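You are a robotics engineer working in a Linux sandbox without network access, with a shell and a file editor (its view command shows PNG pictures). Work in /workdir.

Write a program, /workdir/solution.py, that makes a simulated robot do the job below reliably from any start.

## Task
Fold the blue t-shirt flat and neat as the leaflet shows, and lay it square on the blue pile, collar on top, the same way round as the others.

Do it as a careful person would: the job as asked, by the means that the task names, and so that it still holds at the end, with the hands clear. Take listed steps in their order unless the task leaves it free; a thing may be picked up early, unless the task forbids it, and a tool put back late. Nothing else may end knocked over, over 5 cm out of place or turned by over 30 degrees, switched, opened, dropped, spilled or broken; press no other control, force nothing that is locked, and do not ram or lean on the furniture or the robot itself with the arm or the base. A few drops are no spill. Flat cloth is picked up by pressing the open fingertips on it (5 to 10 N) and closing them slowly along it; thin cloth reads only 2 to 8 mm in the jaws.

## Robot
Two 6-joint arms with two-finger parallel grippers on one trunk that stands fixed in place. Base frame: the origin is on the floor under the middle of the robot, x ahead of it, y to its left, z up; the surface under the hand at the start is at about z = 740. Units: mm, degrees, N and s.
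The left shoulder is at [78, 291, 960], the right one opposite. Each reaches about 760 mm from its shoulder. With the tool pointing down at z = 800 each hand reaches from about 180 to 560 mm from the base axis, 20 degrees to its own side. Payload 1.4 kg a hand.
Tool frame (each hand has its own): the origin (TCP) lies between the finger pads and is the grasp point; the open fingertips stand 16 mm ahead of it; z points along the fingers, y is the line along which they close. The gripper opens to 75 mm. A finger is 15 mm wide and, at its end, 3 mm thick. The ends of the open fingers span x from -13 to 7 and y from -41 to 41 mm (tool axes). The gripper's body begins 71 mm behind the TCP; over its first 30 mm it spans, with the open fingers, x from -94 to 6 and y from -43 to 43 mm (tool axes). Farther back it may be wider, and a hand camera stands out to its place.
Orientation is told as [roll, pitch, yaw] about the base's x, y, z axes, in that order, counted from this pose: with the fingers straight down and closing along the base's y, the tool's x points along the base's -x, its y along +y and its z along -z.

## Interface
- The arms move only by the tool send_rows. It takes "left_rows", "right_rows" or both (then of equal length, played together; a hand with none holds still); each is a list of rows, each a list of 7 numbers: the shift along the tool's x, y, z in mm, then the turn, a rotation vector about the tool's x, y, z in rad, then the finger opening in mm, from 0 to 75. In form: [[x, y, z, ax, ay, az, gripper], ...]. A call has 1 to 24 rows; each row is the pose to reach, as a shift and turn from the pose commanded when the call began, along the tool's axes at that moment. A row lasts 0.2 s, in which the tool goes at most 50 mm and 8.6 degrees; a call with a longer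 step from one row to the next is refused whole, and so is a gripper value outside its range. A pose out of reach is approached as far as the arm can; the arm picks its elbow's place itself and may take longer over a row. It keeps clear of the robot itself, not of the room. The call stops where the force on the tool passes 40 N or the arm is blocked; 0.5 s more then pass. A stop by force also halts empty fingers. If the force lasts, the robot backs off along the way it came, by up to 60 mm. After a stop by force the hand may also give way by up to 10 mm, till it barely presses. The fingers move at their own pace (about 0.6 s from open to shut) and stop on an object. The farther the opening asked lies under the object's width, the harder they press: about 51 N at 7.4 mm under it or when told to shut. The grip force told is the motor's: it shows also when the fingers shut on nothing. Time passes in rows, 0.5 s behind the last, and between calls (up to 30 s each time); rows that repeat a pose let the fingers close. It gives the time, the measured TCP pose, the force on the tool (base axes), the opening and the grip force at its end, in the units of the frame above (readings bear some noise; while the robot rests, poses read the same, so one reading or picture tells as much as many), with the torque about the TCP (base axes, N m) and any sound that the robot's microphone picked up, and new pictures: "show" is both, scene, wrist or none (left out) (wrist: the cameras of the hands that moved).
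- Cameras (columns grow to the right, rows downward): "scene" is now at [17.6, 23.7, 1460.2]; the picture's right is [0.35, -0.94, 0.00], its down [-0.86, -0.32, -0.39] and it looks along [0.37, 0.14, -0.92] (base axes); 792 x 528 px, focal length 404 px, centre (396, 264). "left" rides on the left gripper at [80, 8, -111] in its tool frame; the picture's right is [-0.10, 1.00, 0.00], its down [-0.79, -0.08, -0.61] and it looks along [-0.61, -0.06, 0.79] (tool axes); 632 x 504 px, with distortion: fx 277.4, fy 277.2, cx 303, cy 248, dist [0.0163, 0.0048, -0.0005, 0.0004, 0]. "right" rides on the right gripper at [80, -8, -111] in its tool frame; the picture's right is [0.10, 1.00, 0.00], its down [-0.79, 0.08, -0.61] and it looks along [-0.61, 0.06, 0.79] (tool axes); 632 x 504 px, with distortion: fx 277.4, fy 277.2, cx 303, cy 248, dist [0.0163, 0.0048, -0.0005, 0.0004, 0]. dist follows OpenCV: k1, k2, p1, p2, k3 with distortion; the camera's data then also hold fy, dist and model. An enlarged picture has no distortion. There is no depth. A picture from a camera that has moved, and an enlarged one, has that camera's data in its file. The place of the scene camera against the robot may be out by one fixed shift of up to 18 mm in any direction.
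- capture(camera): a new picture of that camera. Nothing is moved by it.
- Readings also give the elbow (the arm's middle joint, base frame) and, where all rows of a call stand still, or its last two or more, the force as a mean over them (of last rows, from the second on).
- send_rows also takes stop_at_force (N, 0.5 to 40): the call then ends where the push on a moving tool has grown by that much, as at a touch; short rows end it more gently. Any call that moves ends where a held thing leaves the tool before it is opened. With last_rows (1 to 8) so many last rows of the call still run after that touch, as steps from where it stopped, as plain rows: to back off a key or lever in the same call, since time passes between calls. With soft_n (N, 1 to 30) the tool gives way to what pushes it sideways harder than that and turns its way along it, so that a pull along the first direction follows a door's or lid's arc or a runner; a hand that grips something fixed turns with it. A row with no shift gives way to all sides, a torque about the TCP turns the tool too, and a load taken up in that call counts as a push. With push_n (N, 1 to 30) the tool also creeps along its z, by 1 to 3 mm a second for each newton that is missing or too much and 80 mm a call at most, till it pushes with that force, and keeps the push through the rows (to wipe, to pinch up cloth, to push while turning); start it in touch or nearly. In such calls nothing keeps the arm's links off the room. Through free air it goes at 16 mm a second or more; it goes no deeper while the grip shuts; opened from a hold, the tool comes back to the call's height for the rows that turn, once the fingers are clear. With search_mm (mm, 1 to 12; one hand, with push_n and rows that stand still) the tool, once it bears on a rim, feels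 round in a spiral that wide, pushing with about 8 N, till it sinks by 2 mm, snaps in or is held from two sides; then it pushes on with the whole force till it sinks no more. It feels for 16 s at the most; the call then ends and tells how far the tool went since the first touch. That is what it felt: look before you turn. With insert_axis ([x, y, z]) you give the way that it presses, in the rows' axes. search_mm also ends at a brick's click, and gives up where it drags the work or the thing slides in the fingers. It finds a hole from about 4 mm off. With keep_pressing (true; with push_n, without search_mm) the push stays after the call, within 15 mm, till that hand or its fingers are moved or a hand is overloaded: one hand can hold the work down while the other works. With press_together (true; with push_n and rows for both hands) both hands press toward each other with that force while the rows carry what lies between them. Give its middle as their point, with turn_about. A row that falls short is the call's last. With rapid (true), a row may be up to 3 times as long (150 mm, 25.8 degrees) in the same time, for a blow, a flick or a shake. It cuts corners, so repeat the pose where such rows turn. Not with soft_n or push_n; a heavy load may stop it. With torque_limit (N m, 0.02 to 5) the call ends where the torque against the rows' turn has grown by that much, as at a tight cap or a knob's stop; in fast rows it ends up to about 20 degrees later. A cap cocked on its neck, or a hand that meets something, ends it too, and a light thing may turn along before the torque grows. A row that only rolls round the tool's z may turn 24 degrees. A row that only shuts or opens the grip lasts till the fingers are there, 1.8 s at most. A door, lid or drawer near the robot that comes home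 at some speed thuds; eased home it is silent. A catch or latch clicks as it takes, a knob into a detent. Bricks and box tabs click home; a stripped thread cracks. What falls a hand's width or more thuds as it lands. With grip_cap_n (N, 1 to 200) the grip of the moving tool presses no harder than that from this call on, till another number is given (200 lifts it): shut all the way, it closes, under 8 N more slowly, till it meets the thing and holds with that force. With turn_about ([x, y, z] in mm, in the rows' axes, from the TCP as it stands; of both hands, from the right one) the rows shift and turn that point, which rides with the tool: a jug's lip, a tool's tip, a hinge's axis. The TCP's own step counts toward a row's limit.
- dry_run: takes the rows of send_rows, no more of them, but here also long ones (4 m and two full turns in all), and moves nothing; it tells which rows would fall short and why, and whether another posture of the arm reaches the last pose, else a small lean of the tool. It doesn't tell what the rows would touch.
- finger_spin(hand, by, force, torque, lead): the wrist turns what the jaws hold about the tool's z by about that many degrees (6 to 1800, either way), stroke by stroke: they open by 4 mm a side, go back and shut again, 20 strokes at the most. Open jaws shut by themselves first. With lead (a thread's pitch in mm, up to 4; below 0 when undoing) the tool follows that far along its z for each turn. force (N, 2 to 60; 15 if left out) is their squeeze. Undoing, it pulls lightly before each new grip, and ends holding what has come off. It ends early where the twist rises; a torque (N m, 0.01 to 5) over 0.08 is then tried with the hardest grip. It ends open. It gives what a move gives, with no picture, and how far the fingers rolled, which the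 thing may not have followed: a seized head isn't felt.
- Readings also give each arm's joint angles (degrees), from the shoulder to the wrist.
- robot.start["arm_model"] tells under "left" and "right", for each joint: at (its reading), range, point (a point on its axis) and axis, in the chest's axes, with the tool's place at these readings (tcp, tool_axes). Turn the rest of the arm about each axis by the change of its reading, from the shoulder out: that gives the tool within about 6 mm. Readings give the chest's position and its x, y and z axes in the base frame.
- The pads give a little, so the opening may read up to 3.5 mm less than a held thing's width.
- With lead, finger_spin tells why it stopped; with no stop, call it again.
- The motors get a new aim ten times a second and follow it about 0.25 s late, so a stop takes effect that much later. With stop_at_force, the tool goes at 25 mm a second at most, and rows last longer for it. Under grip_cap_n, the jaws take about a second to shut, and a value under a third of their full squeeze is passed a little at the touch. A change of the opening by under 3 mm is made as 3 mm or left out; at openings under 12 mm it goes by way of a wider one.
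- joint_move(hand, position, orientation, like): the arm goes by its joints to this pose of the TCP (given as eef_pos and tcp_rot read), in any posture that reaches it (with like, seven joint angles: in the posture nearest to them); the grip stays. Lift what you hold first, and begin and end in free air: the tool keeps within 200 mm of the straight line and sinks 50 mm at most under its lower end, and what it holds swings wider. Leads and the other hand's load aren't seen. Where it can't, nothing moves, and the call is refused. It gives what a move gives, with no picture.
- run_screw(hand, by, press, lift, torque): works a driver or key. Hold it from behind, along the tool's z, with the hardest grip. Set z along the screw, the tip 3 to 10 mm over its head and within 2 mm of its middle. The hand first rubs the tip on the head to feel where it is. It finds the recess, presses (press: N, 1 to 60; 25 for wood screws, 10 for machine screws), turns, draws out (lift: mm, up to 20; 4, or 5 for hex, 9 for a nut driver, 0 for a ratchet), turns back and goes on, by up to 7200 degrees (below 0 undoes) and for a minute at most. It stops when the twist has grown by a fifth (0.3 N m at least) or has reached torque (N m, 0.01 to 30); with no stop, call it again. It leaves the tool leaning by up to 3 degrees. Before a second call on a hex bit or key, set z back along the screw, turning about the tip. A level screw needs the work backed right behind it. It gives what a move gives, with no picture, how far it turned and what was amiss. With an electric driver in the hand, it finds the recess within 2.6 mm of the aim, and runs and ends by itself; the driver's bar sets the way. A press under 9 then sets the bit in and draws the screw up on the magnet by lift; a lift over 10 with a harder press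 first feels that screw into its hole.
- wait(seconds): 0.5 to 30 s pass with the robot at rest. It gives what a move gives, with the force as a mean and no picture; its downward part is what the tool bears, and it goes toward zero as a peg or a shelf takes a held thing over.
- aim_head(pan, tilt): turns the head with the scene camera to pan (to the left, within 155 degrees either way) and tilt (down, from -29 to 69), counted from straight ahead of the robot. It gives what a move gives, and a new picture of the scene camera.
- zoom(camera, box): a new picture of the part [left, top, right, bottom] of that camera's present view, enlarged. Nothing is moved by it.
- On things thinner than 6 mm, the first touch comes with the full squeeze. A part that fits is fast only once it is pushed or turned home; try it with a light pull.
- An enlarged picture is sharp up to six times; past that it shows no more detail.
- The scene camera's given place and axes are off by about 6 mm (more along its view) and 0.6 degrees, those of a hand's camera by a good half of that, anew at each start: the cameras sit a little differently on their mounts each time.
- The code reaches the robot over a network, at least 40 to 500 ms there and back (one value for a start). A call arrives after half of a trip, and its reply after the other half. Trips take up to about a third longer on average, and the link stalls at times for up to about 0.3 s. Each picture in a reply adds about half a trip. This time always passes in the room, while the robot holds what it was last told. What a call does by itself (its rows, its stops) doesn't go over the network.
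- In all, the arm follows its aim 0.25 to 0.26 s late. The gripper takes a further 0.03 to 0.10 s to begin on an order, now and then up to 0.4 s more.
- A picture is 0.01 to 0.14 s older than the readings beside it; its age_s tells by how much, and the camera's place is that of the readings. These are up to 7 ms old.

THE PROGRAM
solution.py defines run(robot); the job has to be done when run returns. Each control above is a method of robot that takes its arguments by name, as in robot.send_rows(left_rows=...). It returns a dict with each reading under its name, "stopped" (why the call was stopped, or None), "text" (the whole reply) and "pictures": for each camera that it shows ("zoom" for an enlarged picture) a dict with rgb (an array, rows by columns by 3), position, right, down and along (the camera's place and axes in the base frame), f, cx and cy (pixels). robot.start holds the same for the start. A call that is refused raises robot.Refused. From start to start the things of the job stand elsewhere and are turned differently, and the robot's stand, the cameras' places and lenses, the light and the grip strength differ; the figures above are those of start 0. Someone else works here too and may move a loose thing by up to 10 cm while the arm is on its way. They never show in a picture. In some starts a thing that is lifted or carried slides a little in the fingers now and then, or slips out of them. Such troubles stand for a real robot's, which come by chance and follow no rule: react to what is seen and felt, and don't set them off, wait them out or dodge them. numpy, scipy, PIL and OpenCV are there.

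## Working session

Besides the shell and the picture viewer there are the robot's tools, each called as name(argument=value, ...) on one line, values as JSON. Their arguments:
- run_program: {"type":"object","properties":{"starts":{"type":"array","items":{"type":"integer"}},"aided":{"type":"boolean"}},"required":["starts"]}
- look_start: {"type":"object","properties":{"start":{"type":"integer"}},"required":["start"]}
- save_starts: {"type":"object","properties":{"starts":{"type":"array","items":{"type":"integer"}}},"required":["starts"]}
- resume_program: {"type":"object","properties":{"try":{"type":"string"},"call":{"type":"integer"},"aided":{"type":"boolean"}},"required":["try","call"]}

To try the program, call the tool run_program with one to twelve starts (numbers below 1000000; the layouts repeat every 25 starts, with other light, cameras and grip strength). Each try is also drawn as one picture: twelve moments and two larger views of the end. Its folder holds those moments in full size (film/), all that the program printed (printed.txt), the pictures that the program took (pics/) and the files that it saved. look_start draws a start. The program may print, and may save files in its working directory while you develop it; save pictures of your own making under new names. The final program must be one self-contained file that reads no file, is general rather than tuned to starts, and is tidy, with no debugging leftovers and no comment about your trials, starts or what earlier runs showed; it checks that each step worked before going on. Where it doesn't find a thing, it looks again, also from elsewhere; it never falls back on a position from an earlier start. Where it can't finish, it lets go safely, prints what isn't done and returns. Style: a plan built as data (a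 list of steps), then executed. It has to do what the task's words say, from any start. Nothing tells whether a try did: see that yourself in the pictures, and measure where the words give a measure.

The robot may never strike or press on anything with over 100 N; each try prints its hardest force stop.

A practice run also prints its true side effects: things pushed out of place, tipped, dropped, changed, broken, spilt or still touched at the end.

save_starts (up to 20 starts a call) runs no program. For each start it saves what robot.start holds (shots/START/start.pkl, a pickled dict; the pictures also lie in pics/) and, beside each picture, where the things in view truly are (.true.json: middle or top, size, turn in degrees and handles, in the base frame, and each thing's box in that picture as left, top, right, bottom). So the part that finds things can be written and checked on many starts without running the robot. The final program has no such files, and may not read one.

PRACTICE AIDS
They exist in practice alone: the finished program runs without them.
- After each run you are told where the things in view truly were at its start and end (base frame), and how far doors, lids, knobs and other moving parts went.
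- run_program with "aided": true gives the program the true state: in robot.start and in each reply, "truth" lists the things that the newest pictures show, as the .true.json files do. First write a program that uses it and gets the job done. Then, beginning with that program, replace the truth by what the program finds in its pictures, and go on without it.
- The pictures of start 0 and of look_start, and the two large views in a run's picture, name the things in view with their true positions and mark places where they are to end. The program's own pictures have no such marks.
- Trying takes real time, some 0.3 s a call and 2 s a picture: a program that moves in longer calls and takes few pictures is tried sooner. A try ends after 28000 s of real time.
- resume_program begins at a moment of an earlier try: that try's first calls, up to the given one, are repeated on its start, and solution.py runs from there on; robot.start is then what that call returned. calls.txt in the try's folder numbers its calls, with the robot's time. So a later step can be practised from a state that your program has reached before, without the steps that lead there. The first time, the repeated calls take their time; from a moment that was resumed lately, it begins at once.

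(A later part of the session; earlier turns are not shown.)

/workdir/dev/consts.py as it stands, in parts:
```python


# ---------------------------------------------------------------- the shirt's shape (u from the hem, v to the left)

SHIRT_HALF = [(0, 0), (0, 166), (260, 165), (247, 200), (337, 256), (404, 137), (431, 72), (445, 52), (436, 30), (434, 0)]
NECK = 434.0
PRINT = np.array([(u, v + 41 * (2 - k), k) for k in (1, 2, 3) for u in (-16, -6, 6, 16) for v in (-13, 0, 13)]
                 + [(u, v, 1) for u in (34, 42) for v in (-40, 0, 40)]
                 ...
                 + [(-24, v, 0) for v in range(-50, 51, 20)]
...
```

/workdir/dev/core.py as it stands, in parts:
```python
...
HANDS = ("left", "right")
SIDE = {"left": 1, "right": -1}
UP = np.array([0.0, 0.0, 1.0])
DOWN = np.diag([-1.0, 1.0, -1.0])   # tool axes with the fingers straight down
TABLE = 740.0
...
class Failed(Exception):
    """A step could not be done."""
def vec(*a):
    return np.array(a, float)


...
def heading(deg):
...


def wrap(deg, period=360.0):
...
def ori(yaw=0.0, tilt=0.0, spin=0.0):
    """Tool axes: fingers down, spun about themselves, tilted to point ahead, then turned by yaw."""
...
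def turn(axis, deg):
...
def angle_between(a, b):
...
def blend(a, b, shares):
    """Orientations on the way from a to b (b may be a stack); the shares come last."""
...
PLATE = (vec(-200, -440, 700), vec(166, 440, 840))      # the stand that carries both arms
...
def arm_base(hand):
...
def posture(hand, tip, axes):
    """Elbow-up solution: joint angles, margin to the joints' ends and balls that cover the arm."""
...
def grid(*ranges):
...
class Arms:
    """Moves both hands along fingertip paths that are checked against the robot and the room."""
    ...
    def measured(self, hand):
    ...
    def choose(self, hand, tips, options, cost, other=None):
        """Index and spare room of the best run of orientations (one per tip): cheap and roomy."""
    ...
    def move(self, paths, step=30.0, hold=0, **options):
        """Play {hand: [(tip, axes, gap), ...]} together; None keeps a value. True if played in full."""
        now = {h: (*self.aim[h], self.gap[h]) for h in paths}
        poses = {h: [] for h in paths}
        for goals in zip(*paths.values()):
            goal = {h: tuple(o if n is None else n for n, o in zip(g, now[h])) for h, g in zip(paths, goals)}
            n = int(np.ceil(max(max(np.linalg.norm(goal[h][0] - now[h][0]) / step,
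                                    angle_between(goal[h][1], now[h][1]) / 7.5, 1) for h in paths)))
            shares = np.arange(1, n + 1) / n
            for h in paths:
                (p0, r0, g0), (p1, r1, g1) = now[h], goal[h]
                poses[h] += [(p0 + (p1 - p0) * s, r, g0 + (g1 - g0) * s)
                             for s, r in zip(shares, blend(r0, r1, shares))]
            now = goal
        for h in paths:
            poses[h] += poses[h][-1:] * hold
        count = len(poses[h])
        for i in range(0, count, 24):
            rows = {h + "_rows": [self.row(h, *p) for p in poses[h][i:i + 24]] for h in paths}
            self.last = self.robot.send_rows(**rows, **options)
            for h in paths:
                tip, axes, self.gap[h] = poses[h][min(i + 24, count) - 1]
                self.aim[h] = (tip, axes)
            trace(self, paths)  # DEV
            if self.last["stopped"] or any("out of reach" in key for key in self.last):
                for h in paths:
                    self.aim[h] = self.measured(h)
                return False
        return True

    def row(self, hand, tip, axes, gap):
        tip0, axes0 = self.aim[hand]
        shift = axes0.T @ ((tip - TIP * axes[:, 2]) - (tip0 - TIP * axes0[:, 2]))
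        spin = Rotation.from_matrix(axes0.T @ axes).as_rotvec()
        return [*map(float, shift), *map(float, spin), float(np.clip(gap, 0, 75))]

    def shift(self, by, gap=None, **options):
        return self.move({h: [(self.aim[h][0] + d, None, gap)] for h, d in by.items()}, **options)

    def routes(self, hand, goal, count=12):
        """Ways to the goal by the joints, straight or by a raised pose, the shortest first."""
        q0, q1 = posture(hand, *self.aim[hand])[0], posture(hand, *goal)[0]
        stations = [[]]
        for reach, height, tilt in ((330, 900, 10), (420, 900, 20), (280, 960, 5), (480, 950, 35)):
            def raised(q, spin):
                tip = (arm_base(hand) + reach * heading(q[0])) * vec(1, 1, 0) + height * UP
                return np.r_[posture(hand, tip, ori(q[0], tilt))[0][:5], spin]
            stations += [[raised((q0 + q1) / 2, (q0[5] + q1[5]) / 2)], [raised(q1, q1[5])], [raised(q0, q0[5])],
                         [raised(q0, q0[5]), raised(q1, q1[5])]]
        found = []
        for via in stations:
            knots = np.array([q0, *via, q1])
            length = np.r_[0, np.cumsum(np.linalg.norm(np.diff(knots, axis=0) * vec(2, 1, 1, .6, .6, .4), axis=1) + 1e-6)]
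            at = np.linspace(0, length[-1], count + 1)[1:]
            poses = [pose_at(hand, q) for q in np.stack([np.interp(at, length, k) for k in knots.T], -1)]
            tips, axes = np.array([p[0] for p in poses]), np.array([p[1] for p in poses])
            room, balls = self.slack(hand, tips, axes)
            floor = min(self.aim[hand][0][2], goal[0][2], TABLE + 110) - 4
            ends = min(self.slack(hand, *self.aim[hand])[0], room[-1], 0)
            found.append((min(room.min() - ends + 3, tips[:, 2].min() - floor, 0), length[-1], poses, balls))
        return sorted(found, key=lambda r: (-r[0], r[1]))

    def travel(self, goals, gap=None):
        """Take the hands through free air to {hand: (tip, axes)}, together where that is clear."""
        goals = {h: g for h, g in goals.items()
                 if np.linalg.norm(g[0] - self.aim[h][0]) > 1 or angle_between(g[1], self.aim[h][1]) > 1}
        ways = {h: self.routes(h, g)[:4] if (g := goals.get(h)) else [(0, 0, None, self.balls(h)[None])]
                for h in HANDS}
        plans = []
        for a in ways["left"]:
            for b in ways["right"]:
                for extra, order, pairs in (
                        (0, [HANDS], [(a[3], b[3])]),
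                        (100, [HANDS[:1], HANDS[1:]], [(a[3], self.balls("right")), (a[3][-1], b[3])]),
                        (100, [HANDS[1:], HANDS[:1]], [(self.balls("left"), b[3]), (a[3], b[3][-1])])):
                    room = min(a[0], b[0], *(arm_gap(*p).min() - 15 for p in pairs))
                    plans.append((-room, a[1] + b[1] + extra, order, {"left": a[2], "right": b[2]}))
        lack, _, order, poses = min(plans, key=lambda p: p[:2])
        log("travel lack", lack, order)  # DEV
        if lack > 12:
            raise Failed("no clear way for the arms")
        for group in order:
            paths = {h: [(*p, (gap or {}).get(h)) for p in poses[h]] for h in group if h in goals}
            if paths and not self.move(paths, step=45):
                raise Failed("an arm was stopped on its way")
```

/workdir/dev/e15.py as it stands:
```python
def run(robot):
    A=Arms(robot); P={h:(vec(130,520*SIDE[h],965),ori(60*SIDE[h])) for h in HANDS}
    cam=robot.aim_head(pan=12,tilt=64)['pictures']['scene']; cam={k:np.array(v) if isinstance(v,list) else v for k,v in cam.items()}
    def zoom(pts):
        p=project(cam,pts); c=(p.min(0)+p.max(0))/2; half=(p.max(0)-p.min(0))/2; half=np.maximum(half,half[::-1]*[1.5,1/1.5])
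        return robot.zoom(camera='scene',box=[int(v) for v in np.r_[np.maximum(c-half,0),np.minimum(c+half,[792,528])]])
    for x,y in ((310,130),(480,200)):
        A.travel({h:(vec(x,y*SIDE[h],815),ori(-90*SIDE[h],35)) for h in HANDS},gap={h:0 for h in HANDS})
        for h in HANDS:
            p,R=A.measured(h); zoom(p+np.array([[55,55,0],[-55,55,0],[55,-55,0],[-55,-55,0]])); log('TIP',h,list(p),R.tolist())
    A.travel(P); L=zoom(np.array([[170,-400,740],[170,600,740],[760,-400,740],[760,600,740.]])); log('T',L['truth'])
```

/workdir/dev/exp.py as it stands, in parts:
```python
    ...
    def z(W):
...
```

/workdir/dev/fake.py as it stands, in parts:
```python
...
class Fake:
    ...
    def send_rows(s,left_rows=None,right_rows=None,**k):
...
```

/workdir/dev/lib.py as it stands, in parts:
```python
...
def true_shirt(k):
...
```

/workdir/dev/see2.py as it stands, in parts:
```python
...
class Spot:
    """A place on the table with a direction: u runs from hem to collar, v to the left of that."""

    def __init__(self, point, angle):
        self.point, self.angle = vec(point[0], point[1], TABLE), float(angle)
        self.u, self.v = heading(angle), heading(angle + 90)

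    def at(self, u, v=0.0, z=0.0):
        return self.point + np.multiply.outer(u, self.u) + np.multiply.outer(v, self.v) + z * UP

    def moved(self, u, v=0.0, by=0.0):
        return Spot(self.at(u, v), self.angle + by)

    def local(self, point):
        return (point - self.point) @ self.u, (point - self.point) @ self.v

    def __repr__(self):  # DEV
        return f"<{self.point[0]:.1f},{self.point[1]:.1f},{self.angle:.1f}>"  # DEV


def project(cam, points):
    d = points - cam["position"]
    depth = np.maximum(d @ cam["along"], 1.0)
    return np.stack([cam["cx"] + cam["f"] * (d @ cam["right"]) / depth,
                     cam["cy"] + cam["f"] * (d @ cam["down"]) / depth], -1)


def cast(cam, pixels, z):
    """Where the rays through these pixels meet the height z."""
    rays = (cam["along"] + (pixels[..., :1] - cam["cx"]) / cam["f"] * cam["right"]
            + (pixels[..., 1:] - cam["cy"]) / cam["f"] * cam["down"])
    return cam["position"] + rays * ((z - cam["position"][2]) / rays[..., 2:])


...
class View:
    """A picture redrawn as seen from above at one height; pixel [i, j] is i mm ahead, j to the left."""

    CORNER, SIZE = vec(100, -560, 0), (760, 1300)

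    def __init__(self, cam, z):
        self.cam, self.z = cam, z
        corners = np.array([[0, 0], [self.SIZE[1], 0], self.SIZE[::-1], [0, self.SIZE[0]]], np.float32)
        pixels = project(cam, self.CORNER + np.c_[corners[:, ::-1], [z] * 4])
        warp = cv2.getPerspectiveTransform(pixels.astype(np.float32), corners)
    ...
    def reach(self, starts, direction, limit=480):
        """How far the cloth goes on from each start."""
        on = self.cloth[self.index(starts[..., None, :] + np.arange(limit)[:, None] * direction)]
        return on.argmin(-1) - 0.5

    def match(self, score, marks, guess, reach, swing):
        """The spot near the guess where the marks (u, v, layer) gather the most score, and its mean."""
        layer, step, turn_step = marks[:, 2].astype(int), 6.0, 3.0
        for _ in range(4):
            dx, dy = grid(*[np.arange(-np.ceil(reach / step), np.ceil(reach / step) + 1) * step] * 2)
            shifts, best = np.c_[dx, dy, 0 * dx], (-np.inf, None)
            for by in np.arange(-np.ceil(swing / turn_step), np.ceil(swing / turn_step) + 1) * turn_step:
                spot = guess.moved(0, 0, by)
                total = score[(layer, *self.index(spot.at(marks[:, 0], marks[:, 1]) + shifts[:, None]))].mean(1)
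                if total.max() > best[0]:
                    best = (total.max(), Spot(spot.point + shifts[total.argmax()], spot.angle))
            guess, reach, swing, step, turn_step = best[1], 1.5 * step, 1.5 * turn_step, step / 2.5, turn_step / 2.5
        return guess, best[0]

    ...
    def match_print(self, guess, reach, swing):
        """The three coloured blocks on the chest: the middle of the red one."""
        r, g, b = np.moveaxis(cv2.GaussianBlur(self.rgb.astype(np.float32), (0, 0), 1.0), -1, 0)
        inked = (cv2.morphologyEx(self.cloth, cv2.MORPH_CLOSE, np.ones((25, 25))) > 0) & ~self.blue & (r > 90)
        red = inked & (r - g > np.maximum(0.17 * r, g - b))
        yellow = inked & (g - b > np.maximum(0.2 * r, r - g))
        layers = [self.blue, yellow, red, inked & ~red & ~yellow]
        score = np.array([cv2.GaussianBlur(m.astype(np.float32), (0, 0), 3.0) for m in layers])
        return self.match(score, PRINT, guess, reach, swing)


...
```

View /workdir/pics/m.png

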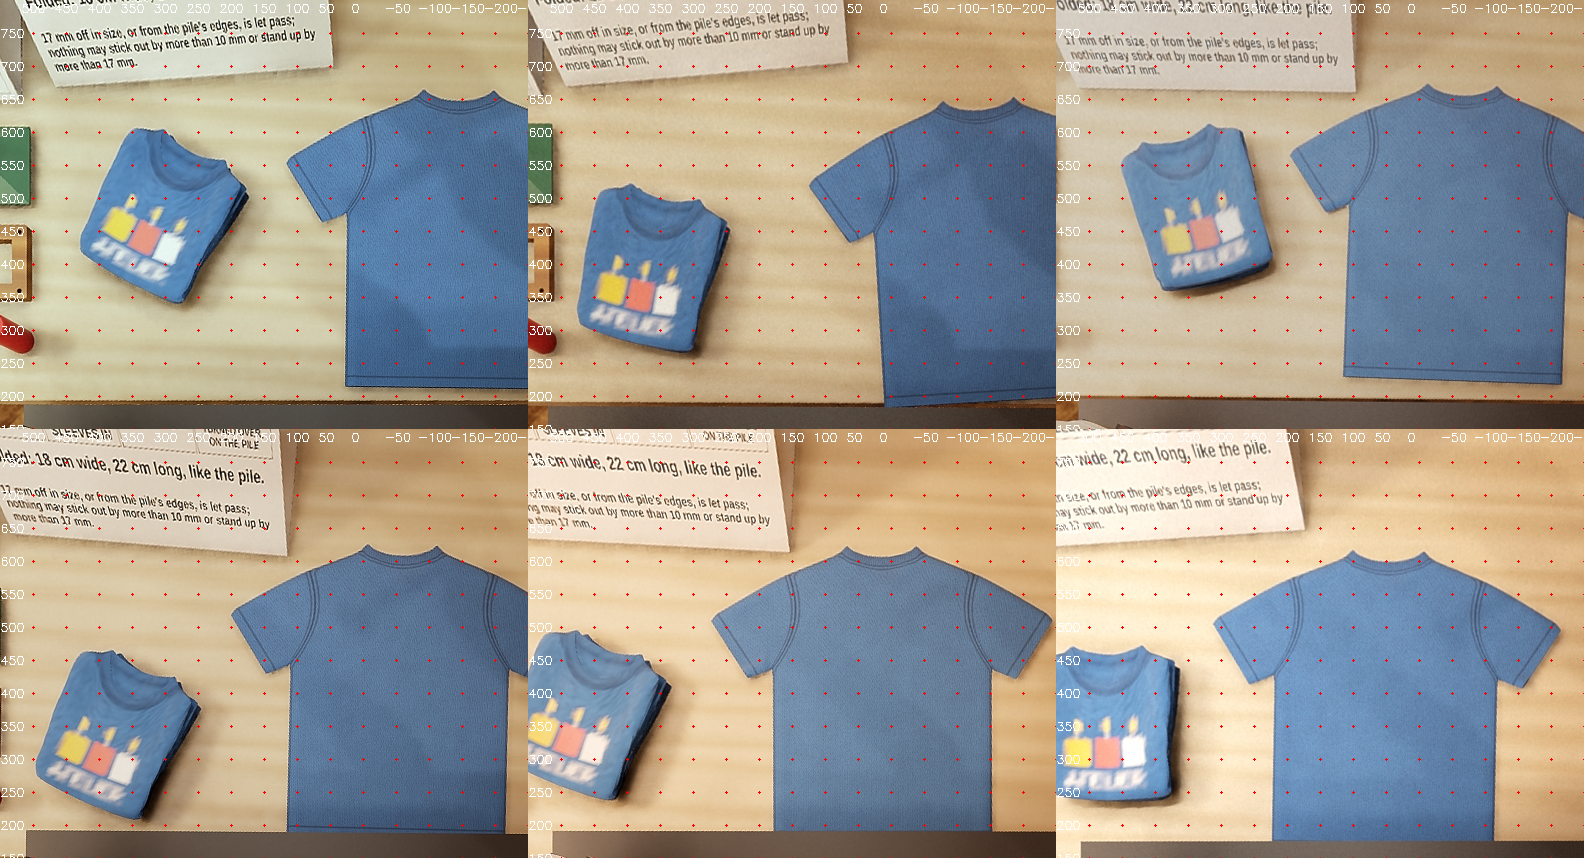

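```bash
mkdir -p /workdir/src && cd /workdir/src && python3 - <<'E'
s=open('../dev/core.py').read()
old=s[s.index('        count = len(poses[h])'):s.index('    def row(')]
new='''        rows = {h + "_rows": [self.row(h, *p) for p in poses[h][:24]] for h in paths}
        self.last = self.robot.send_rows(**rows, **options)
        for h in paths:
            tip, axes, self.gap[h] = poses[h][:24][-1]
            self.aim[h] = (tip, axes)
        trace(self, paths)  # DEV
        for h in paths:
            if self.last["stopped"] or any(key.startswith(h + " hand out of reach") for key in self.last):
                self.aim[h] = self.measured(h)
        if self.last["stopped"]:
            return False
        rest = {h: poses[h][24:] for h in paths if poses[h][24:]}
        return not rest or self.move(rest, step + 1, **options)

'''
s=s.replace(old,new)
s=s.replace('angle_between(goal[h][1], now[h][1]) / 7.5, 1)','angle_between(goal[h][1], now[h][1]) / 7.5, 1)')
s=s.replace('''for h in paths)))
            shares''','''for h in paths) - 1e-3))
            shares''')
old=s[s.index('    def shift('):s.index('    def routes(')]
new='''    def shift(self, by, gap=None, **options):
        return self.move({h: [(self.aim[h][0] + d, None, gap)] for h, d in by.items()}, **options)

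    def course(self, tips, wanted, shares=None):
        """Poses along {hand: tips}, in which each tool turns as near to its wanted axes as there is room."""
        turns = np.stack(grid(*[np.arange(-75, 76, 15.0)] * 3), -1)
        turns = turns[np.linalg.norm(turns, axis=1) <= 100]
        hands, poses = list(tips), {}
        balls = {h: None if h in tips else self.balls(h) for h in HANDS}
        for h in hands + hands[:-1]:
            ends = Rotation.from_rotvec(np.radians(turns)).as_matrix() @ wanted[h]
            options = blend(self.aim[h][1], ends, np.linspace(0, 1, len(tips[h]) + 1)[1:] if shares is None else shares)
            i, room = self.choose(h, tips[h], options, np.linalg.norm(turns, axis=1), balls[OTHER[h]])
            log("course", h, turns[i], "room", round(room))  # DEV
            balls[h] = posture(h, tips[h], options[i])[2]
            poses[h] = [(tip, axes, None) for tip, axes in zip(tips[h], options[i])]
        return poses

    def lift(self, hands, height=55.0):
        tips = {h: self.aim[h][0] + np.outer([0.5, 1], height * UP) for h in hands}
        return self.move(self.course(tips, {h: self.aim[h][1] for h in hands}), step=20)

    def press(self, hands, force=4.5):
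        """Lower the fingertips till each hand bears on what lies below."""
        free = {h: self.last[h + "_force"][2] for h in hands}
        for _ in range(14):
            load = {h: self.last[h + "_force"][2] - free[h] for h in hands}
            hands = [h for h in hands if load[h] < force]
            if not hands:
                return
            self.shift({h: -(3.0 if load[h] < 2 else 1.5) * UP for h in hands})
        raise Failed("the fingertips did not meet the table")

    def holds(self, hand):
        return self.gap[hand] == 0 and self.last[hand + "_finger_gap"] > 0.7

'''
s=s.replace(old,new)
s=s.replace('SIDE = {"left": 1, "right": -1}\n','SIDE = {"left": 1, "right": -1}\nOTHER = {"left": "right", "right": "left"}\n')
s=s.replace('def travel(self, goals, gap=None):','def travel(self, goals, gap=None, tries=3):')
s=s.replace('''                raise Failed("an arm was stopped on its way")''','''                if tries == 1:
                    raise Failed("an arm was stopped on its way")
                self.lift(list(paths), 30)
                return self.travel(goals, gap, tries - 1)''')
s=s.replace('''        goals = {h: g for h, g in goals.items()
                 if np.linalg.norm(g[0] - self.aim[h][0]) > 1 or angle_between(g[1], self.aim[h][1]) > 1}
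''','''        goals = {h: g for h, g in goals.items()
                 if np.linalg.norm(g[0] - self.aim[h][0]) > 1 or angle_between(g[1], self.aim[h][1]) > 1}
        if not goals:
            return
''')
s=s.replace('''        log("travel lack", lack, order)  # DEV''','''        if lack > 0 or len(order) > 1: log("travel lack", lack, order)  # DEV''')
open('a_core.py','w').write(s)
E
cat > b_see.py <<'E'


# ---------------------------------------------------------------- the shirt's shape

class Spot:
    """A place on the table with a direction: u runs from hem to collar, v to the left of that."""

    def __init__(self, point, angle):
        self.point, self.angle = vec(point[0], point[1], TABLE), float(angle)
        self.u, self.v = heading(angle), heading(angle + 90)

    def at(self, u, v=0.0, z=0.0):
        return self.point + sum(np.multiply.outer(*pair) for pair in ((u, self.u), (v, self.v), (z, UP)))

    def moved(self, u, v=0.0, by=0.0):
        return Spot(self.at(u, v), self.angle + by)

    def local(self, point):
        return (point - self.point) @ self.u, (point - self.point) @ self.v

    def corners(self, u, v, z=0.0):
        return self.at(*grid([-u, u], [-v, v], [0, z]))

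    def __repr__(self):  # DEV
        return f"Spot(({self.point[0]:.1f},{self.point[1]:.1f}),{self.angle:.1f})"  # DEV


def polyline(corners, step=8.0):
    corners = np.array(corners, float)
    return np.concatenate([np.linspace(a, b, int(np.linalg.norm(b - a) / step) + 1, endpoint=False)
                           for a, b in zip(corners, corners[1:])])


NECK = 434.0                        # from the hem to the back of the neck
LEFT_HALF = polyline([(0, 0), (0, 166), (260, 165), (247, 200), (337, 256), (404, 137), (431, 72),
                      (445, 52), (436, 30), (NECK, 0)])
OUTLINE = np.r_[LEFT_HALF, LEFT_HALF * (1, -1)]
BLUE, YELLOW, RED, WHITE = range(4)
PRINT = np.array([(u, v + middle, ink) for ink, middle in ((YELLOW, 41), (RED, 0), (WHITE, -41))
                  for u in (-16, -6, 6, 16) for v in (-13, 0, 13)]
                 + [(u, v, YELLOW) for u in (34, 42) for v in (-40, 0, 40)]
                 + [(u, v + side, BLUE) for u in (27, 38) for v in (-40, 0, 40) for side in (-14, 14)]
                 + [(-24, v, BLUE) for v in range(-50, 51, 20)]
                 + [(u, v, BLUE) for u in (-12, 0, 12) for v in (-65, 65)], float)
PILE = (115.0, 95.0, 42.0)          # half length, half width and height
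PRINT_TO_PILE = 48.0                # from the print of the top shirt to the pile's middle


# ---------------------------------------------------------------- seeing

def project(cam, points):
    d = points - cam["position"]
    depth = np.maximum(d @ cam["along"], 1.0)
    return np.stack([cam["cx"] + cam["f"] * (d @ cam["right"]) / depth,
                     cam["cy"] + cam["f"] * (d @ cam["down"]) / depth], -1)


def cast(cam, pixels, z):
    """Where the rays through these pixels meet the height z."""
    rays = (cam["along"] + (pixels[..., :1] - cam["cx"]) / cam["f"] * cam["right"]
            + (pixels[..., 1:] - cam["cy"]) / cam["f"] * cam["down"])
    return cam["position"] + rays * ((z - cam["position"][2]) / rays[..., 2:])


def blue(rgb):
    c = cv2.GaussianBlur(rgb.astype(np.float32), (0, 0), 0.8)
    return (c[..., 2] - c[..., 0]) / (c[..., 2] + c[..., 0] + 25) > 0.06


def opened(mask, size):
    return cv2.morphologyEx(mask.astype(np.uint8), cv2.MORPH_OPEN, np.ones((size, size)))


def outlines(mask):
    return cv2.findContours(mask, cv2.RETR_EXTERNAL, cv2.CHAIN_APPROX_NONE)[0]


class View:
    """A picture redrawn as seen from above at one height; pixel [i, j] is i mm ahead, j to the left."""

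    CORNER, SIZE = vec(100, -560, 0), (760, 1300)

    def __init__(self, cam, height):
        self.cam, self.z = cam, TABLE + height
        corners = np.array([[0, 0], [self.SIZE[1], 0], self.SIZE[::-1], [0, self.SIZE[0]]], np.float32)
        pixels = project(cam, self.CORNER + np.c_[corners[:, ::-1], [self.z] * 4])
        warp = cv2.getPerspectiveTransform(pixels.astype(np.float32), corners)
        self.rgb = cv2.warpPerspective(cam["rgb"], warp, self.SIZE[::-1])
        mask = opened(blue(self.rgb), 3)
        self.blue = mask > 0
        self.cloth = cv2.drawContours(mask, outlines(mask), -1, 1, -1)
        self.hidden_to = cast(cam, project(cam, vec(PLATE[1][0], 0, PLATE[1][2])), self.z)[0] + 10

    def index(self, points):
        ij = np.clip(np.rint(points - self.CORNER)[..., :2], 0, np.array(self.SIZE) - 1).astype(int)
        return ij[..., 0], ij[..., 1]

    def without(self, pile):
        corners = pile.corners(PILE[0] + 12, PILE[1] + 12, PILE[2])
        seen = cast(self.cam, project(self.cam, corners), self.z) - self.CORNER
        cv2.fillConvexPoly(self.cloth, cv2.convexHull(seen[:, 1::-1].astype(np.int32)), 0)
        return self

    def piece(self):
        """Outline of the largest piece of cloth."""
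        found = max(outlines(self.cloth), key=cv2.contourArea, default=None)
        if found is None or cv2.contourArea(found) < 20000:
            raise Failed("the shirt is not in sight")
        return self.CORNER + np.c_[found[:, 0, ::-1], np.full(len(found), TABLE)]

    def reach(self, starts, direction, limit=480):
        """How far the cloth goes on from each start."""
        on = self.cloth[self.index(starts[..., None, :] + np.arange(limit)[:, None] * direction)]
        return on.argmin(-1) - 0.5

    def band(self, spot, stations):
        """The spot, set on the middle line of a band of cloth, and the band's widths at these stations."""
        for _ in range(2):
            left, right = (self.reach(spot.at(stations), s * spot.v) for s in (1, -1))
            slope, offset = np.polyfit(stations, (left - right) / 2, 1)
            spot = spot.moved(0, offset, np.degrees(np.arctan(slope)))
        return spot, left + right

    def match(self, score, marks, guess, reach, swing):
        """The spot near the guess where the marks (u, v, layer) gather the most score, and its mean."""
        layer, step, turn_step = marks[:, 2].astype(int), 6.0, 3.0
        for _ in range(4):
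            dx, dy = grid(*[np.arange(-np.ceil(reach / step), np.ceil(reach / step) + 1) * step] * 2)
            shifts, best = np.c_[dx, dy, 0 * dx], (-np.inf, None)
            for by in np.arange(-np.ceil(swing / turn_step), np.ceil(swing / turn_step) + 1) * turn_step:
                spot = guess.moved(0, 0, by)
                total = score[(layer, *self.index(spot.at(marks[:, 0], marks[:, 1]) + shifts[:, None]))].mean(1)
                if total.max() > best[0]:
                    best = (total.max(), Spot(spot.point + shifts[total.argmax()], spot.angle))
            guess, reach, swing, step, turn_step = best[1], 1.5 * step, 1.5 * turn_step, step / 2.5, turn_step / 2.5
        return guess, best[0]

    def match_outline(self, outline, guess, reach=60, swing=15):
        rim = self.cloth - cv2.erode(self.cloth, np.ones((3, 3), np.uint8))
        rim[:max(int(self.hidden_to - self.CORNER[0]), 0)] = 0
        near = np.maximum(1 - cv2.distanceTransform(1 - rim, cv2.DIST_L2, 3) / 9, 0)
        return self.match(near[None], np.c_[outline, np.zeros(len(outline))], guess, reach, swing)

    def inks(self):
        r, g, b = np.moveaxis(cv2.GaussianBlur(self.rgb.astype(np.float32), (0, 0), 1.0), -1, 0)
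        inked = (cv2.morphologyEx(self.cloth, cv2.MORPH_CLOSE, np.ones((25, 25))) > 0) & ~self.blue & (r > 90)
        red = inked & (r - g > np.maximum(0.17 * r, g - b))
        yellow = inked & (g - b > np.maximum(0.2 * r, r - g))
        layers = [self.blue, yellow, red, inked & ~red & ~yellow]
        return np.array([cv2.GaussianBlur(m.astype(np.float32), (0, 0), 3.0) for m in layers])

    def match_print(self, guess, reach, swing):
        """The three coloured blocks on the chest: the middle of the red one."""
        return self.match(self.inks(), PRINT, guess, reach, swing)

    def find_print(self):
        """The same, wherever it lies."""
        inks = self.inks()
        centres = cv2.connectedComponentsWithStats(opened(inks[RED] > 0.5, 9))[3][1:]
        found = [self.match(inks, PRINT, Spot(self.CORNER[:2] + c[::-1], 0), 12, 180) for c in centres]
        return max(found, key=lambda f: f[1], default=(None, 0))


class Eyes:
    """The head camera, with its place corrected by what it has seen."""

    def __init__(self, robot):
        self.robot, self.error, self.whole = robot, np.zeros(3), robot.start["pictures"]["scene"]

    def corrected(self, picture):
        cam = {key: np.asarray(picture[key]) for key in ("rgb", "right", "down", "along", "f", "cx", "cy")}
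        return {**cam, "position": np.array(picture["position"], float) - self.error}

    def aim(self, pan, tilt):
        self.whole = self.robot.aim_head(pan=pan, tilt=tilt)["pictures"]["scene"]

    def zoom(self, points):
        """An enlarged picture that takes in these points."""
        pixels, size = project(self.corrected(self.whole), points), np.array(self.whole["rgb"].shape[1::-1])
        half = min((np.ptp(pixels, axis=0) / size).max(), 1.0) * size / 2
        middle = np.clip((pixels.min(0) + pixels.max(0)) / 2, half, size - half)
        box = [int(round(edge)) for edge in np.r_[middle - half, middle + half]]
        return self.robot.zoom(camera="scene", box=box)["pictures"]["zoom"]

    def view(self, points, height):
        return View(self.corrected(self.zoom(points)), height)

    def fingertip_error(self, tip, axes):
        """How far from its reading a shut fingertip is seen, where it stands out against blue cloth."""
        cam = self.corrected(self.zoom(Spot(tip, 0).corners(55, 55) + (tip[2] - TABLE) * UP))
        rows, columns = np.nonzero(opened(~blue(cam["rgb"]), 5))
        seen = cast(cam, np.c_[columns, rows], tip[2]) - tip
        along = tip - cast(cam, project(cam, tip - 10 * axes[:, 2]), tip[2])
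        seen = seen[np.linalg.norm(seen, axis=1) < 45]
        depth = seen @ along / np.linalg.norm(along)
        if len(seen) < 500 or depth.max() > 38:
            return None
        return seen[depth > depth.max() - 2].mean(0) + vec(4.5, 1.7, 0)    # the edge that shows is the near one
E
cat > c_job.py <<'E'


# ---------------------------------------------------------------- the job

PARK = {h: (vec(130, 520 * SIDE[h], 965), ori(60 * SIDE[h])) for h in HANDS}
HEAD_POSES = [(12, 64), (25, 58), (0, 58)]
WORK_AREA = Spot((465, 100), 0).corners(295, 500)
HITCH = 133.0                       # from the towing fingers to the point that the packet swings about

# A pinch: where the inner finger stands, the way from the outer finger to it, the opening, the tool's axes.
Grip = namedtuple("Grip", "point inward opening axes")


def curve(pivot, radius, by):
    """Spots of a towed packet's pivot along a bend; the packet goes against its u."""
    count, spots = int(abs(by) / 6) + 1, [pivot]
    for _ in range(count):
        half = spots[-1].moved(0, 0, by / count / 2)
        spots.append(half.moved(-radius * np.radians(abs(by)) / count, 0, by / count / 2))
    return spots[1:]


class Job:
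    def __init__(self, robot):
        self.arms, self.eyes = Arms(robot), Eyes(robot)
        self.shirt = self.pile = self.packet = None     # at the hem's middle, the pile's and the fold's
        self.first_side = self.near_edge = self.print_to_middle = None

    # ------------------------------------------------------------ finding things

    def survey(self):
        self.arms.travel(PARK)
        for pose in HEAD_POSES:
            self.eyes.aim(*pose)
            self.picture = self.eyes.zoom(WORK_AREA)
            if self.locate():
                return
        raise Failed("the shirt and the pile were not both found")

    def locate(self):
        cam = self.eyes.corrected(self.picture)
        mark, score = View(cam, PILE[2]).find_print()
        log("pile", mark, score)  # DEV
        if score < 0.5:
            return False
        self.set_pile(mark)
        view = View(cam, 2).without(self.pile)
        piece = view.piece()
        self.shirt, score = view.match_outline(OUTLINE, Spot((piece.min(0) + piece.max(0)) / 2, 0).moved(-NECK / 2))
        log("shirt", self.shirt, score)  # DEV
        return score > 0.4

    def set_pile(self, mark):
        self.pile = mark.moved(PRINT_TO_PILE)
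        self.arms.obstacles["pile"] = (self.pile.point, turn(UP, self.pile.angle), np.array(PILE))

    def calibrate(self):
        """Set the camera's height by the shirt's size, and its place by the fingertips held over the shirt."""
        view = View(self.eyes.corrected(self.picture), 2)
        scale = max(np.arange(0.955, 1.046, 0.005), key=lambda s: view.match_outline(OUTLINE * s, self.shirt, 8, 1)[1])
        self.eyes.error[2] = (view.cam["position"][2] - view.z) * (1 - 1 / scale)
        for ahead in (450, 480, 420):
            tips = {h: self.shirt.at(ahead - self.shirt.point[0], 70 * SIDE[h]) for h in HANDS}
            tips = {h: p + (view.cam["position"] - p) * 0.105 for h, p in tips.items()}
            self.arms.travel({h: (tips[h], ori(-90 * SIDE[h], 35)) for h in HANDS}, dict.fromkeys(HANDS, 0))
            errors = [e for h in HANDS if (e := self.eyes.fingertip_error(*self.arms.measured(h))) is not None]
            log("scale", scale, "tips", errors)  # DEV
            if len(errors) == 2 and np.linalg.norm(errors[0] - errors[1]) < 14:
                break
        else:
            raise Failed("the fingertips were not seen clearly")
        self.eyes.error += np.mean(errors, 0)
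        if not self.locate():
            raise Failed("the shirt and the pile were not both found")
        self.near_edge = self.shirt.point[0]
        self.first_side = -1 if self.shirt.at(NECK / 2)[1] > 0 else 1
        frame = turn(vec(0, 1, 0), 30)      # the leaflet leans back behind the shirt's left shoulder
        self.arms.obstacles["leaflet"] = (self.shirt.at(NECK, 435) + frame @ vec(50, 0, 150), frame, vec(50, 300, 160))

    def look(self, spot, half_length, half_width, height):
        """Take the arms out of the way and look at the cloth about this spot."""
        self.arms.travel(PARK)
        return self.eyes.view(spot.corners(half_length, half_width), height).without(self.pile)

    # ------------------------------------------------------------ taking and leaving cloth

    def grip_at(self, hand, point, inward, opening, spread, other=None):
        """The roomiest pinch that closes within the spread of the inward heading."""
        off, flip, tilt = grid(np.arange(-spread, spread + 1, 5.0), [-90, 90], np.arange(-15, 38, 5.0))
        axes, ways = ori(inward + off + flip, tilt), np.array([heading(inward + a) for a in off])
        middle = point - ways * opening / 2
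        tips = np.stack([middle - 4 * UP, point - 4 * UP + 0 * ways, middle + 50 * UP], 1)
        balls = other and posture(OTHER[hand], other.point, other.axes)[2]
        i, room = self.arms.choose(hand, tips, np.repeat(axes[:, None], 3, 1), abs(off) + 0.3 * abs(tilt), balls)
        log("grip", hand, point, "off", off[i], "yaw", inward + off[i] + flip[i], "tilt", tilt[i], "room", round(room))  # DEV
        return Grip(point, ways[i], opening, axes[i])

    def pinch(self, grips, force=4.5):
        """Press the open fingertips on the cloth and draw the outer ones in. True if all hands hold it."""
        arms = self.arms
        middle = {h: g.point - g.inward * g.opening / 2 for h, g in grips.items()}
        arms.travel({h: (middle[h] + 55 * UP, g.axes) for h, g in grips.items()}, {h: g.opening for h, g in grips.items()})
        hands = list(grips)
        for attempt in range(3):
            arms.move({h: [(middle[h] + 11 * UP, None, grips[h].opening)] for h in hands})
            arms.press(hands, force + 2.5 * attempt)
            shares = np.minimum(np.arange(1, 10) / 7, 1)
            arms.move({h: [(arms.aim[h][0] + grips[h].inward * grips[h].opening / 2 * s, None, grips[h].opening * (1 - s))
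                           for s in shares] for h in hands})
            hands = [h for h in hands if not arms.holds(h)]
            if not hands:
                return True
            log("MISSED", hands)  # DEV
            arms.shift(dict.fromkeys(hands, 25 * UP))
            middle = {h: middle[h] + 6 * grips[h].inward for h in hands}
        return False

    def let_go(self, sweeps, opening):
        """Open, stroke the pinched cloth flat and lift the hands off."""
        self.arms.move({h: [(None, None, opening)] * 2 + [(self.arms.aim[h][0] + d, None, None)]
                        for h, d in sweeps.items()}, step=12)
        self.arms.lift(list(sweeps))

    def carry(self, tips, wanted=None, shares=None, **options):
        """Carry the pinched cloth along {hand: tips}."""
        wanted = wanted or {h: self.arms.aim[h][1] for h in tips}
        self.arms.move(self.arms.course(tips, wanted, shares), **options)
        if not all(map(self.arms.holds, tips)):
            raise Failed("the cloth slipped out of the fingers")

    # ------------------------------------------------------------ the leaflet's steps

    def fold_side(self, order):
        """One hand takes the sleeve and the other the side by the hem; both lay them over the back."""
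        side, shirt = self.first_side * order, self.shirt
        far, near = HANDS[::side]
        inward, outward = shirt.angle - 90 * side, shirt.v * side
        low = max(35, 228 - shirt.at(0, 132 * side)[0])
        grips = {far: self.grip_at(far, shirt.at(333, 228 * side), inward, 30, 45)}
        grips[near] = self.grip_at(near, shirt.at(low, 132 * side), inward, 38, 20, grips[far])
        grips[far] = self.grip_at(far, grips[far].point, inward, 30, 45, grips[near])
        if not self.pinch(grips):
            raise Failed("the side could not be pinched")
        # The first side also draws the shirt toward the middle, where both hands reach the second.
        pull = max(-side * shirt.at(NECK / 2)[1] - np.interp(shirt.point[0], (220, 295), (55, 10)), 0) * (order > 0)
        t = np.linspace(0, np.pi, 17)[1:]
        tips = {}
        for h, crease, clear in ((far, P("WF", 103), 55 if side > 0 else 15), (near, P("WN", 90), 10)):
            u, v = shirt.local(grips[h].point)
            radius = abs(v) - crease
            height = np.maximum(0.6 * radius * np.sin(t) + 4 + 10 * t / np.pi, clear * (t < 1.5) * (pull > 8))
            tips[h] = shirt.at(u, side * (pull + crease + radius * np.cos(t)), height)
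        if pull > 8:
            self.carry({h: np.linspace(grips[h].point + 10 * UP, tips[h][0], 5) for h in tips}, step=12)
        self.carry(tips)
        self.let_go({far: -outward * P("SWF", 30), near: -outward * P("SWN", 20)}, 24)
        self.shirt = shirt.moved(0, side * (pull + 8))

    def check_first_side(self):
        view = self.look(self.shirt.moved(NECK / 2), 260, 300, 3)
        rest = OUTLINE[OUTLINE[:, 1] * self.first_side < 70]
        self.shirt, score = view.match_outline(rest, self.shirt)
        edge = view.reach(self.shirt.at(np.linspace(50, 410, 10)), self.shirt.v * self.first_side)
        log("half", self.shirt, score, edge)  # DEV
        if score < 0.4 or edge.max() > 125:
            raise Failed("the first side does not lie folded in")

    def check_strip(self):
        view = self.look(self.shirt.moved(NECK / 2), 260, 200, 6)
        strip, widths = view.band(self.shirt, np.linspace(50, 400, 15))
        neck = np.median(view.reach(strip.at(350, np.linspace(-20, 20, 5)), strip.u)) + 350
        hem = -np.median(view.reach(strip.at(100, np.linspace(-60, 60, 7)), -strip.u)) + 100
        self.shirt = strip.moved(hem if strip.at(hem)[0] > view.hidden_to else neck - NECK)
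        log("strip", self.shirt, "length", neck - hem, widths)  # DEV
        if widths.max() > 230:
            raise Failed("the sides do not lie folded in")

    def draw_clear(self):
        """Slide the strip away by its neck, till there is room for the hands at the hem."""
        short = 222 - self.shirt.at(0, vec(-62, 62))[:, 0].min()
        if short < 4:
            return
        start, best = self.shirt.at(NECK - 26), None
        for h in HANDS:
            way = start - arm_base(h)
            tilt, spin = grid(np.arange(0, 61, 5.0), np.arange(-90, 91, 15.0))
            axes = ori(np.degrees(np.arctan2(way[1], way[0])), tilt, spin)
            tips = self.shirt.at(*grid(NECK - 26 + vec(0, short), [0], [0, 50]))
            i, room = self.arms.choose(h, tips, np.repeat(axes[:, None], 4, 1), 0.3 * tilt + 0.05 * abs(spin))
            best = max(filter(None, [best, (min(room, 15) - tilt[i] / 10, h, axes[i])]), key=lambda b: b[0])
        log("drag", best[:2], short)  # DEV
        _, hand, axes = best
        self.arms.travel({hand: (start + 50 * UP, axes)}, {hand: 0})
        self.arms.move({hand: [(start + 11 * UP, None, None)]})
        self.arms.press([hand], 4)
        self.arms.shift({hand: short * self.shirt.u}, step=8)
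        self.arms.lift([hand])
        self.shirt = self.shirt.moved(short)
        self.check_strip()

    def facing(self, spot, pitch=0.0):
        """Axes for two hands that face each other across the spot and close along its u."""
        return {h: turn(spot.v, pitch) @ ori(spot.angle - 90 * SIDE[h], 30) for h in HANDS}

    def fold_hem(self):
        """Both hands raise the hem, draw the strip in, and lay the hem on the collar."""
        shirt, apart, axes = self.shirt, P("HV", 58), self.facing(self.shirt)
        if not self.pinch({h: Grip(shirt.at(32, apart * SIDE[h]), shirt.u, 36, axes[h]) for h in HANDS}):
            raise Failed("the hem could not be pinched")
        top = Spot((230, np.clip(shirt.point[1], -40, 40)), shirt.angle)
        self.carry({h: np.linspace(self.arms.aim[h][0], top.at(0, apart * SIDE[h], 190), 9)[1:] for h in HANDS}, step=20)
        view = self.eyes.view(top.moved(280).corners(110, 140), 3)
        neck = 240 + np.median(view.reach(top.at(240, np.linspace(-20, 20, 5)), top.u))
        log("neck", neck)  # DEV
        if not 255 < neck < 360:
            raise Failed("the collar is not where the raised hem should have drawn it")
        t = np.linspace(0, np.pi / 2, 13)[1:]
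        self.carry({h: top.at((neck - P("HS", 54)) * np.sin(t), apart * SIDE[h], 30 + 160 * np.cos(t)) for h in HANDS},
                   self.facing(top, 15))
        self.let_go(dict.fromkeys(HANDS, 25 * top.u), 24)
        self.packet = top.moved(neck - 210)

    def check_packet(self):
        view = self.look(self.packet.moved(110), 190, 190, 10)
        packet, widths = view.band(self.packet, np.linspace(35, 175, 11))
        across = packet.at(100, np.linspace(-65, 65, 9))
        back, ahead = np.median(view.reach(across, -packet.u)), np.median(view.reach(across, packet.u))
        self.packet = packet.moved(100 - back)
        log("packet", self.packet, "length", back + ahead, widths)  # DEV
        if widths.max() > 235 or not 170 < back + ahead < 270:
            raise Failed("the shirt is not folded to the size of the pile")

    def turn_over(self):
        """Both hands lift the packet by its fold and lay it down away from the robot, face up."""
        packet, opening, apart, axes = self.packet, P("FO", 44), P("FV", 60), self.facing(self.packet, -P("FS", 8))
        if not self.pinch({h: Grip(packet.at(opening - 8, apart * SIDE[h]), packet.u, opening, axes[h]) for h in HANDS}):
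            raise Failed("the fold could not be pinched")
        ahead = np.clip(self.pile.at(48)[0] + 50, max(430, self.near_edge + 185), 490)
        end = Spot((ahead, np.clip(self.pile.point[1] - 400, -70, 30)), packet.angle)
        held = {h: self.arms.aim[h][0] for h in HANDS}
        self.carry({h: np.array([held[h] + 20 * packet.u + 80 * UP, held[h] + 205 * UP, end.at(-215, apart * SIDE[h], 205)])
                    for h in HANDS}, step=25, hold=1)
        t = np.linspace(0, 1, 13)
        along, height = 100 * (np.sin(t * np.pi / 2) + t - 2), 22 + 72 * (np.cos(t * np.pi / 2) + 1 - t)
        self.carry({h: end.at(along, apart * SIDE[h], height) for h in HANDS}, self.facing(end))
        self.let_go(dict.fromkeys(HANDS, 25 * end.u), 30)
        self.packet = end.moved(45, 0, 180)

    def check_face_up(self):
        self.check_packet()
        view = self.eyes.view(self.packet.moved(110).corners(150, 150), 16)
        mark, score = view.match_print(self.packet.moved(95), 50, 20)
        log("print", mark, score, self.packet.local(mark.point))  # DEV
        if score < 0.45:
            raise Failed("the shirt does not lie face up")
        ahead = view.reach(self.packet.at(100, np.linspace(-70, 70, 15)), self.packet.u).max()
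        middle = self.packet.moved((100 + ahead) / 2)
        self.print_to_middle = (*mark.local(middle.point), middle.angle - mark.angle)
        log("to middle", self.print_to_middle, "length", 100 + ahead)  # DEV
        self.find_pile()

    def find_pile(self):
        mark, score = self.eyes.view(self.pile.corners(230, 230), PILE[2]).match_print(self.pile.moved(-PRINT_TO_PILE), 120, 40)
        log("pile", mark.moved(PRINT_TO_PILE), score)  # DEV
        if score < 0.5:
            raise Failed("the pile is not in sight")
        self.set_pile(mark)

    # ------------------------------------------------------------ onto the pile

    def route(self, pivot, goal, radius):
        """A bend and a straight run that bring the pivot to the goal's place."""
        def miss(by):
            return abs(curve(pivot, radius, by)[-1].local(goal.point)[1])
        way = pivot.point - goal.point
        direct = wrap(np.degrees(np.arctan2(way[1], way[0])) - pivot.angle)
        bend = curve(pivot, radius, min(direct + np.arange(-10, 45, 0.5) * np.sign(direct), key=miss))
        length = bend[-1].local(goal.point)[0]
        return bend, [bend[-1].moved(u) for u in np.linspace(0, length, int(abs(length) / 15) + 2)[1:]]

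    def pull(self, pivots, height=None):
        """Lead the fold so that the packet's pivot follows these spots; the hand rises ahead of the pile."""
        tips = np.array([p.at(-HITCH) for p in pivots])
        if height is None:
            height = np.interp(self.pile.local(tips)[1], (-200, -135, 60, 130), (25, 85, 85, 60))
        tips[:, 2] += height
        upright = ori([p.angle + 90 for p in pivots])
        # The tool leans outward where the arm is stretched; of the leans that fit, the least is taken.
        ways = (tips - arm_base("left")) * (1, 1, 0)
        reach = np.linalg.norm(ways, axis=1)
        leans = np.array([[turn(np.cross(w / r, UP), np.clip((r - start) / 4, 0, 45)) for w, r in zip(ways, reach)]
                          for start in range(560, 380, -20)])
        i, room = self.arms.choose("left", tips, leans @ upright, 2.0 * np.arange(len(leans)))
        log("pull", pivots[-1], "lean", i, "room", round(room))  # DEV
        self.arms.move({"left": [(tip, axes, None) for tip, axes in zip(tips, leans[i] @ upright)]}, step=16)
        if not self.arms.holds("left"):
            raise Failed("the packet slipped out of the fingers")

    def see_pivot(self, expected, height):
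        """Where the pivot lies, going by the print."""
        guess = expected.moved(-self.middle_to_pivot - self.print_to_middle[0])
        mark, score = self.eyes.view(guess.corners(150, 150), height).match_print(guess, 25, 20)
        seen = mark.moved(*self.print_to_middle).moved(self.middle_to_pivot)
        log("pivot", seen, "expected", expected, "score", round(score, 2), "hand", np.array(seen.local(self.arms.aim["left"][0])))  # DEV
        return seen if score > 0.4 else expected

    def tow(self):
        """The left hand pinches the fold's middle and tows the packet round, up and onto the pile."""
        packet, pile, depth = self.packet, self.pile, 30.0
        way = packet.point - arm_base("left")
        lean = turn(np.cross(way * (1, 1, 0), UP) / np.hypot(*way[:2]), np.clip((np.hypot(*way[:2]) - 490) / 4, 0, 30))
        if not self.pinch({"left": Grip(packet.at(depth), packet.u, depth + 6, lean @ ori(packet.angle + 90))}, 5.5):
            raise Failed("the fold could not be pinched")
        self.middle_to_pivot = depth + HITCH - 112
        pivot, goal = packet.moved(depth + HITCH), pile.moved(self.middle_to_pivot)
        self.pull([pivot])
        radius = np.clip(goal.point[0] - pivot.point[0] + 30, 30, 100)
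        bend, run = self.route(pivot, goal.moved(10), radius)
        self.pull(bend)
        pivot = self.see_pivot(bend[-1], 20)
        bend, run = self.route(pivot, goal.moved(10), 100)
        self.pull(bend + run[:-2])
        pivot = self.see_pivot((bend + run[:-2])[-1], 62)
        for stop in (65, 40, 15, 0):
            left_to_turn = wrap(pile.angle - pivot.angle)
            step = np.clip(-goal.local(pivot.point)[1] / max(np.sin(np.radians(left_to_turn)), 0.5), -5, 60)
            path = [pivot.moved(-step)] + curve(pivot.moved(-step), 0, left_to_turn - stop)
            self.pull(path, np.interp([wrap(pile.angle - p.angle) for p in path], (0, 90), (60, 66)))
            pivot = self.see_pivot(path[-1], 62)
        end = path[-1].moved(-max(goal.local(pivot.point)[0], 0))
        self.pull([end], 56)
        self.let_go({"left": -30 * pile.u}, 26)

    def check_pile(self):
        self.arms.travel(PARK)
        view = self.eyes.view(self.pile.corners(170, 170), 62)
        mark, score = view.match_print(self.pile, 70, 40)
        middle = mark.moved(*self.print_to_middle)
        log("end", np.array(self.pile.local(middle.point)), wrap(middle.angle - self.pile.angle), score)  # DEV


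PLAN = [
    ("find the shirt and the pile", Job.survey),
    ("set the camera by the fingertips", Job.calibrate),
    ("fold the first side and sleeve in", Job.fold_side, 1),
    ("check the first side", Job.check_first_side),
    ("fold the second side and sleeve in", Job.fold_side, -1),
    ("check both sides", Job.check_strip),
    ("make room at the hem", Job.draw_clear),
    ("fold the hem to the collar", Job.fold_hem),
    ("check the packet's size", Job.check_packet),
    ("turn the packet over", Job.turn_over),
    ("check that it lies face up", Job.check_face_up),
    ("lay it on the pile", Job.tow),
    ("check the pile", Job.check_pile),
]


def run(robot):
    job = Job(robot)
    first = dev_begin(job, robot)  # DEV
    for done, (name, step, *arguments) in enumerate(PLAN):
        if dev_step(job, done, first, name): continue  # DEV
        try:
            step(job, *arguments)
        except (Failed, robot.Refused) as trouble:
            log("FAILED", name, trouble)  # DEV
            print(f"Stopped, as {trouble}. Not done: " + "; ".join(s[0] for s in PLAN[done:]))
            return
    print("The shirt is folded and lies on the pile.")
E
sed -i '1i from collections import namedtuple\n' a_core.py
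cat > dev_head.py <<'E'
import warnings; warnings.filterwarnings('ignore')
import numpy as _np, pickle as _pk, base64 as _b64
_np.set_printoptions(precision=1,suppress=True,linewidth=250,legacy='1.25')
_LOG=open('log.txt','w')
def log(*a): print(*[round(float(x),2) if isinstance(x,(float,_np.floating)) else x for x in a],file=_LOG,flush=True)
_D={'calls':0,'par':{},'truth':None}
def P(name,default): return _D['par'].get(name,default)
def trace(s,hs):
    L=s.last
    for h in hs:
        m,R=s.measured(h); e=Rotation.from_matrix(R@DOWN).as_euler('ZYX',degrees=True)*[1,-1,1]
        log(f"  t={L['clock']} {h[0]} aim {s.aim[h][0]} err {m-s.aim[h][0]} ori {e.round()} F {L[h+'_force']} gap {L[h+'_finger_gap']}")
    for l in L['text'].split('\n'):
        k=l.split(':')[0]
        if l and not any(k.endswith(x) for x in('clock','mean force','stops so far','eef_pos','tcp_rot','_force','torque','finger_gap','joint angles','elbow','chest position','chest axes','tilt',"z of")): log('>',l)
class _Spy:
    def __init__(s,r): s.r=r; s.start=r.start; s.Refused=r.Refused
    def __getattr__(s,n):
        def f(**k):
            out=getattr(s.r,n)(**k); _D['calls']+=1
            if n=='zoom':
                log('zoom call',_D['calls'],_D.get('name'))
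                for t in out.get('truth',[]):
                    if t['name']=='blue t-shirt': log('  TRUTH c',t['centre'],'own',t['own_corners'],'top',t['top_z'],'neck',t['neck'],'corners',t['corners'])
                    elif t['name']=='folded blue t-shirt' and t['centre'][2]>762: log('  TRUTH pile',t['centre'],t['yaw']+90,t['tilt'])
            return out
        return f
def dev_begin(job,robot):
    job.arms.robot=job.eyes.robot=_Spy(robot)
    key=(robot.start['clock'],tuple(robot.start['left_joint angles']))
    if key in STATES:
        st=_pk.loads(_b64.b64decode(STATES[key])); _D['calls']=st['calls']
        for k,v in st['job'].items(): setattr(job,k,Spot(*v[1:]) if isinstance(v,tuple) and v[0]=='S' else v)
        job.eyes.error=st['error']; job.arms.obstacles=st['obstacles']; job.arms.gap=st['gap']; job.eyes.whole={**st['whole'],'rgb':_np.zeros((528,792,3))}; job.arms.aim=st['aim']
        _D['layout']=st['layout']; return st['step']
    return 0
def dev_step(job,i,first,name):
    if i<first or i>STOP: return True
    if i==2: _D['layout']=int(_np.argmin([_np.abs(_np.r_[job.shirt.point[:2],job.pile.point[:2],job.pile.angle*2]-_np.array(l)*[1,1,1,1,2]).sum() for l in LAYOUTS]))
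    _D['par']={**COMMON,**VARIANTS.get(_D.get('layout'),{})}; _D['name']=name
    L=job.arms.last
    st=dict(step=i,calls=_D['calls'],job={k:('S',v.point,v.angle) if isinstance(v,Spot) else v for k,v in vars(job).items() if k not in('arms','eyes','picture')},error=job.eyes.error,obstacles=job.arms.obstacles,gap=job.arms.gap,aim=job.arms.aim,layout=_D.get('layout'),whole={k:v for k,v in job.eyes.whole.items() if k!='rgb'})
    log('STEP',i,name,'call',_D['calls'],'t',L['clock'],*(('layout',_D['layout'],_D['par'],'error',job.eyes.error) if i==max(first,2) else ()))
    with open('states.txt','a') as f: print(i,_D['calls'],_b64.b64encode(_pk.dumps(st)).decode(),file=f)
    return False
LAYOUTS=[(253,33,532,446,1),(197,0,331,366,20),(174,13,356,450,-21),(197,0,373,442,-25),(216,-137,464,295,-27),(219,-78,427,356,-16),(177,-23,387,432,10),(170,61,353,452,1),(297,50,540,450,15),(177,-25,427,434,23),(200,-157,385,347,-13),(197,0,345,402,12),(297,100,468,488,30),(176,24,374,436,-11),(297,100,423,475,0),(225,-54,470,322,16),(197,0,400,425,-18),(266,63,397,413,-6),(200,46,376,472,-17),(178,-51,327,365,-23),(180,-54,367,316,12),(197,0,407,397,-10),(247,50,467,448,24),(172,48,348,474,10),(222,120,407,493,19)]
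E
python3 -c "import numpy; print(numpy.__version__)"; python3 - <<'E'
import sys; sys.path.insert(0,'/workdir/dev')
from lib import *
print(true_shirt(8)); print([round(true_shirt(k).angle,1) for k in range(25)])
E
grep -h "^T " /workdir/runs/027_start8/log.txt | grep -o "folded[^}]*" | cut -c1-150
```

```text
2.3.5
<297.0,49.5,0.1>
[5.4, -0.1, 0.2, -0.1, -0.7, 2.2, -0.9, -1.1, 0.1, -0.1, 3.6, -0.1, -0.1, -0.3, -0.1, -1.4, 0.1, -2.2, 1.5, -0.9, -0.5, 0.1, 0.1, 1.4, -1.9]
```

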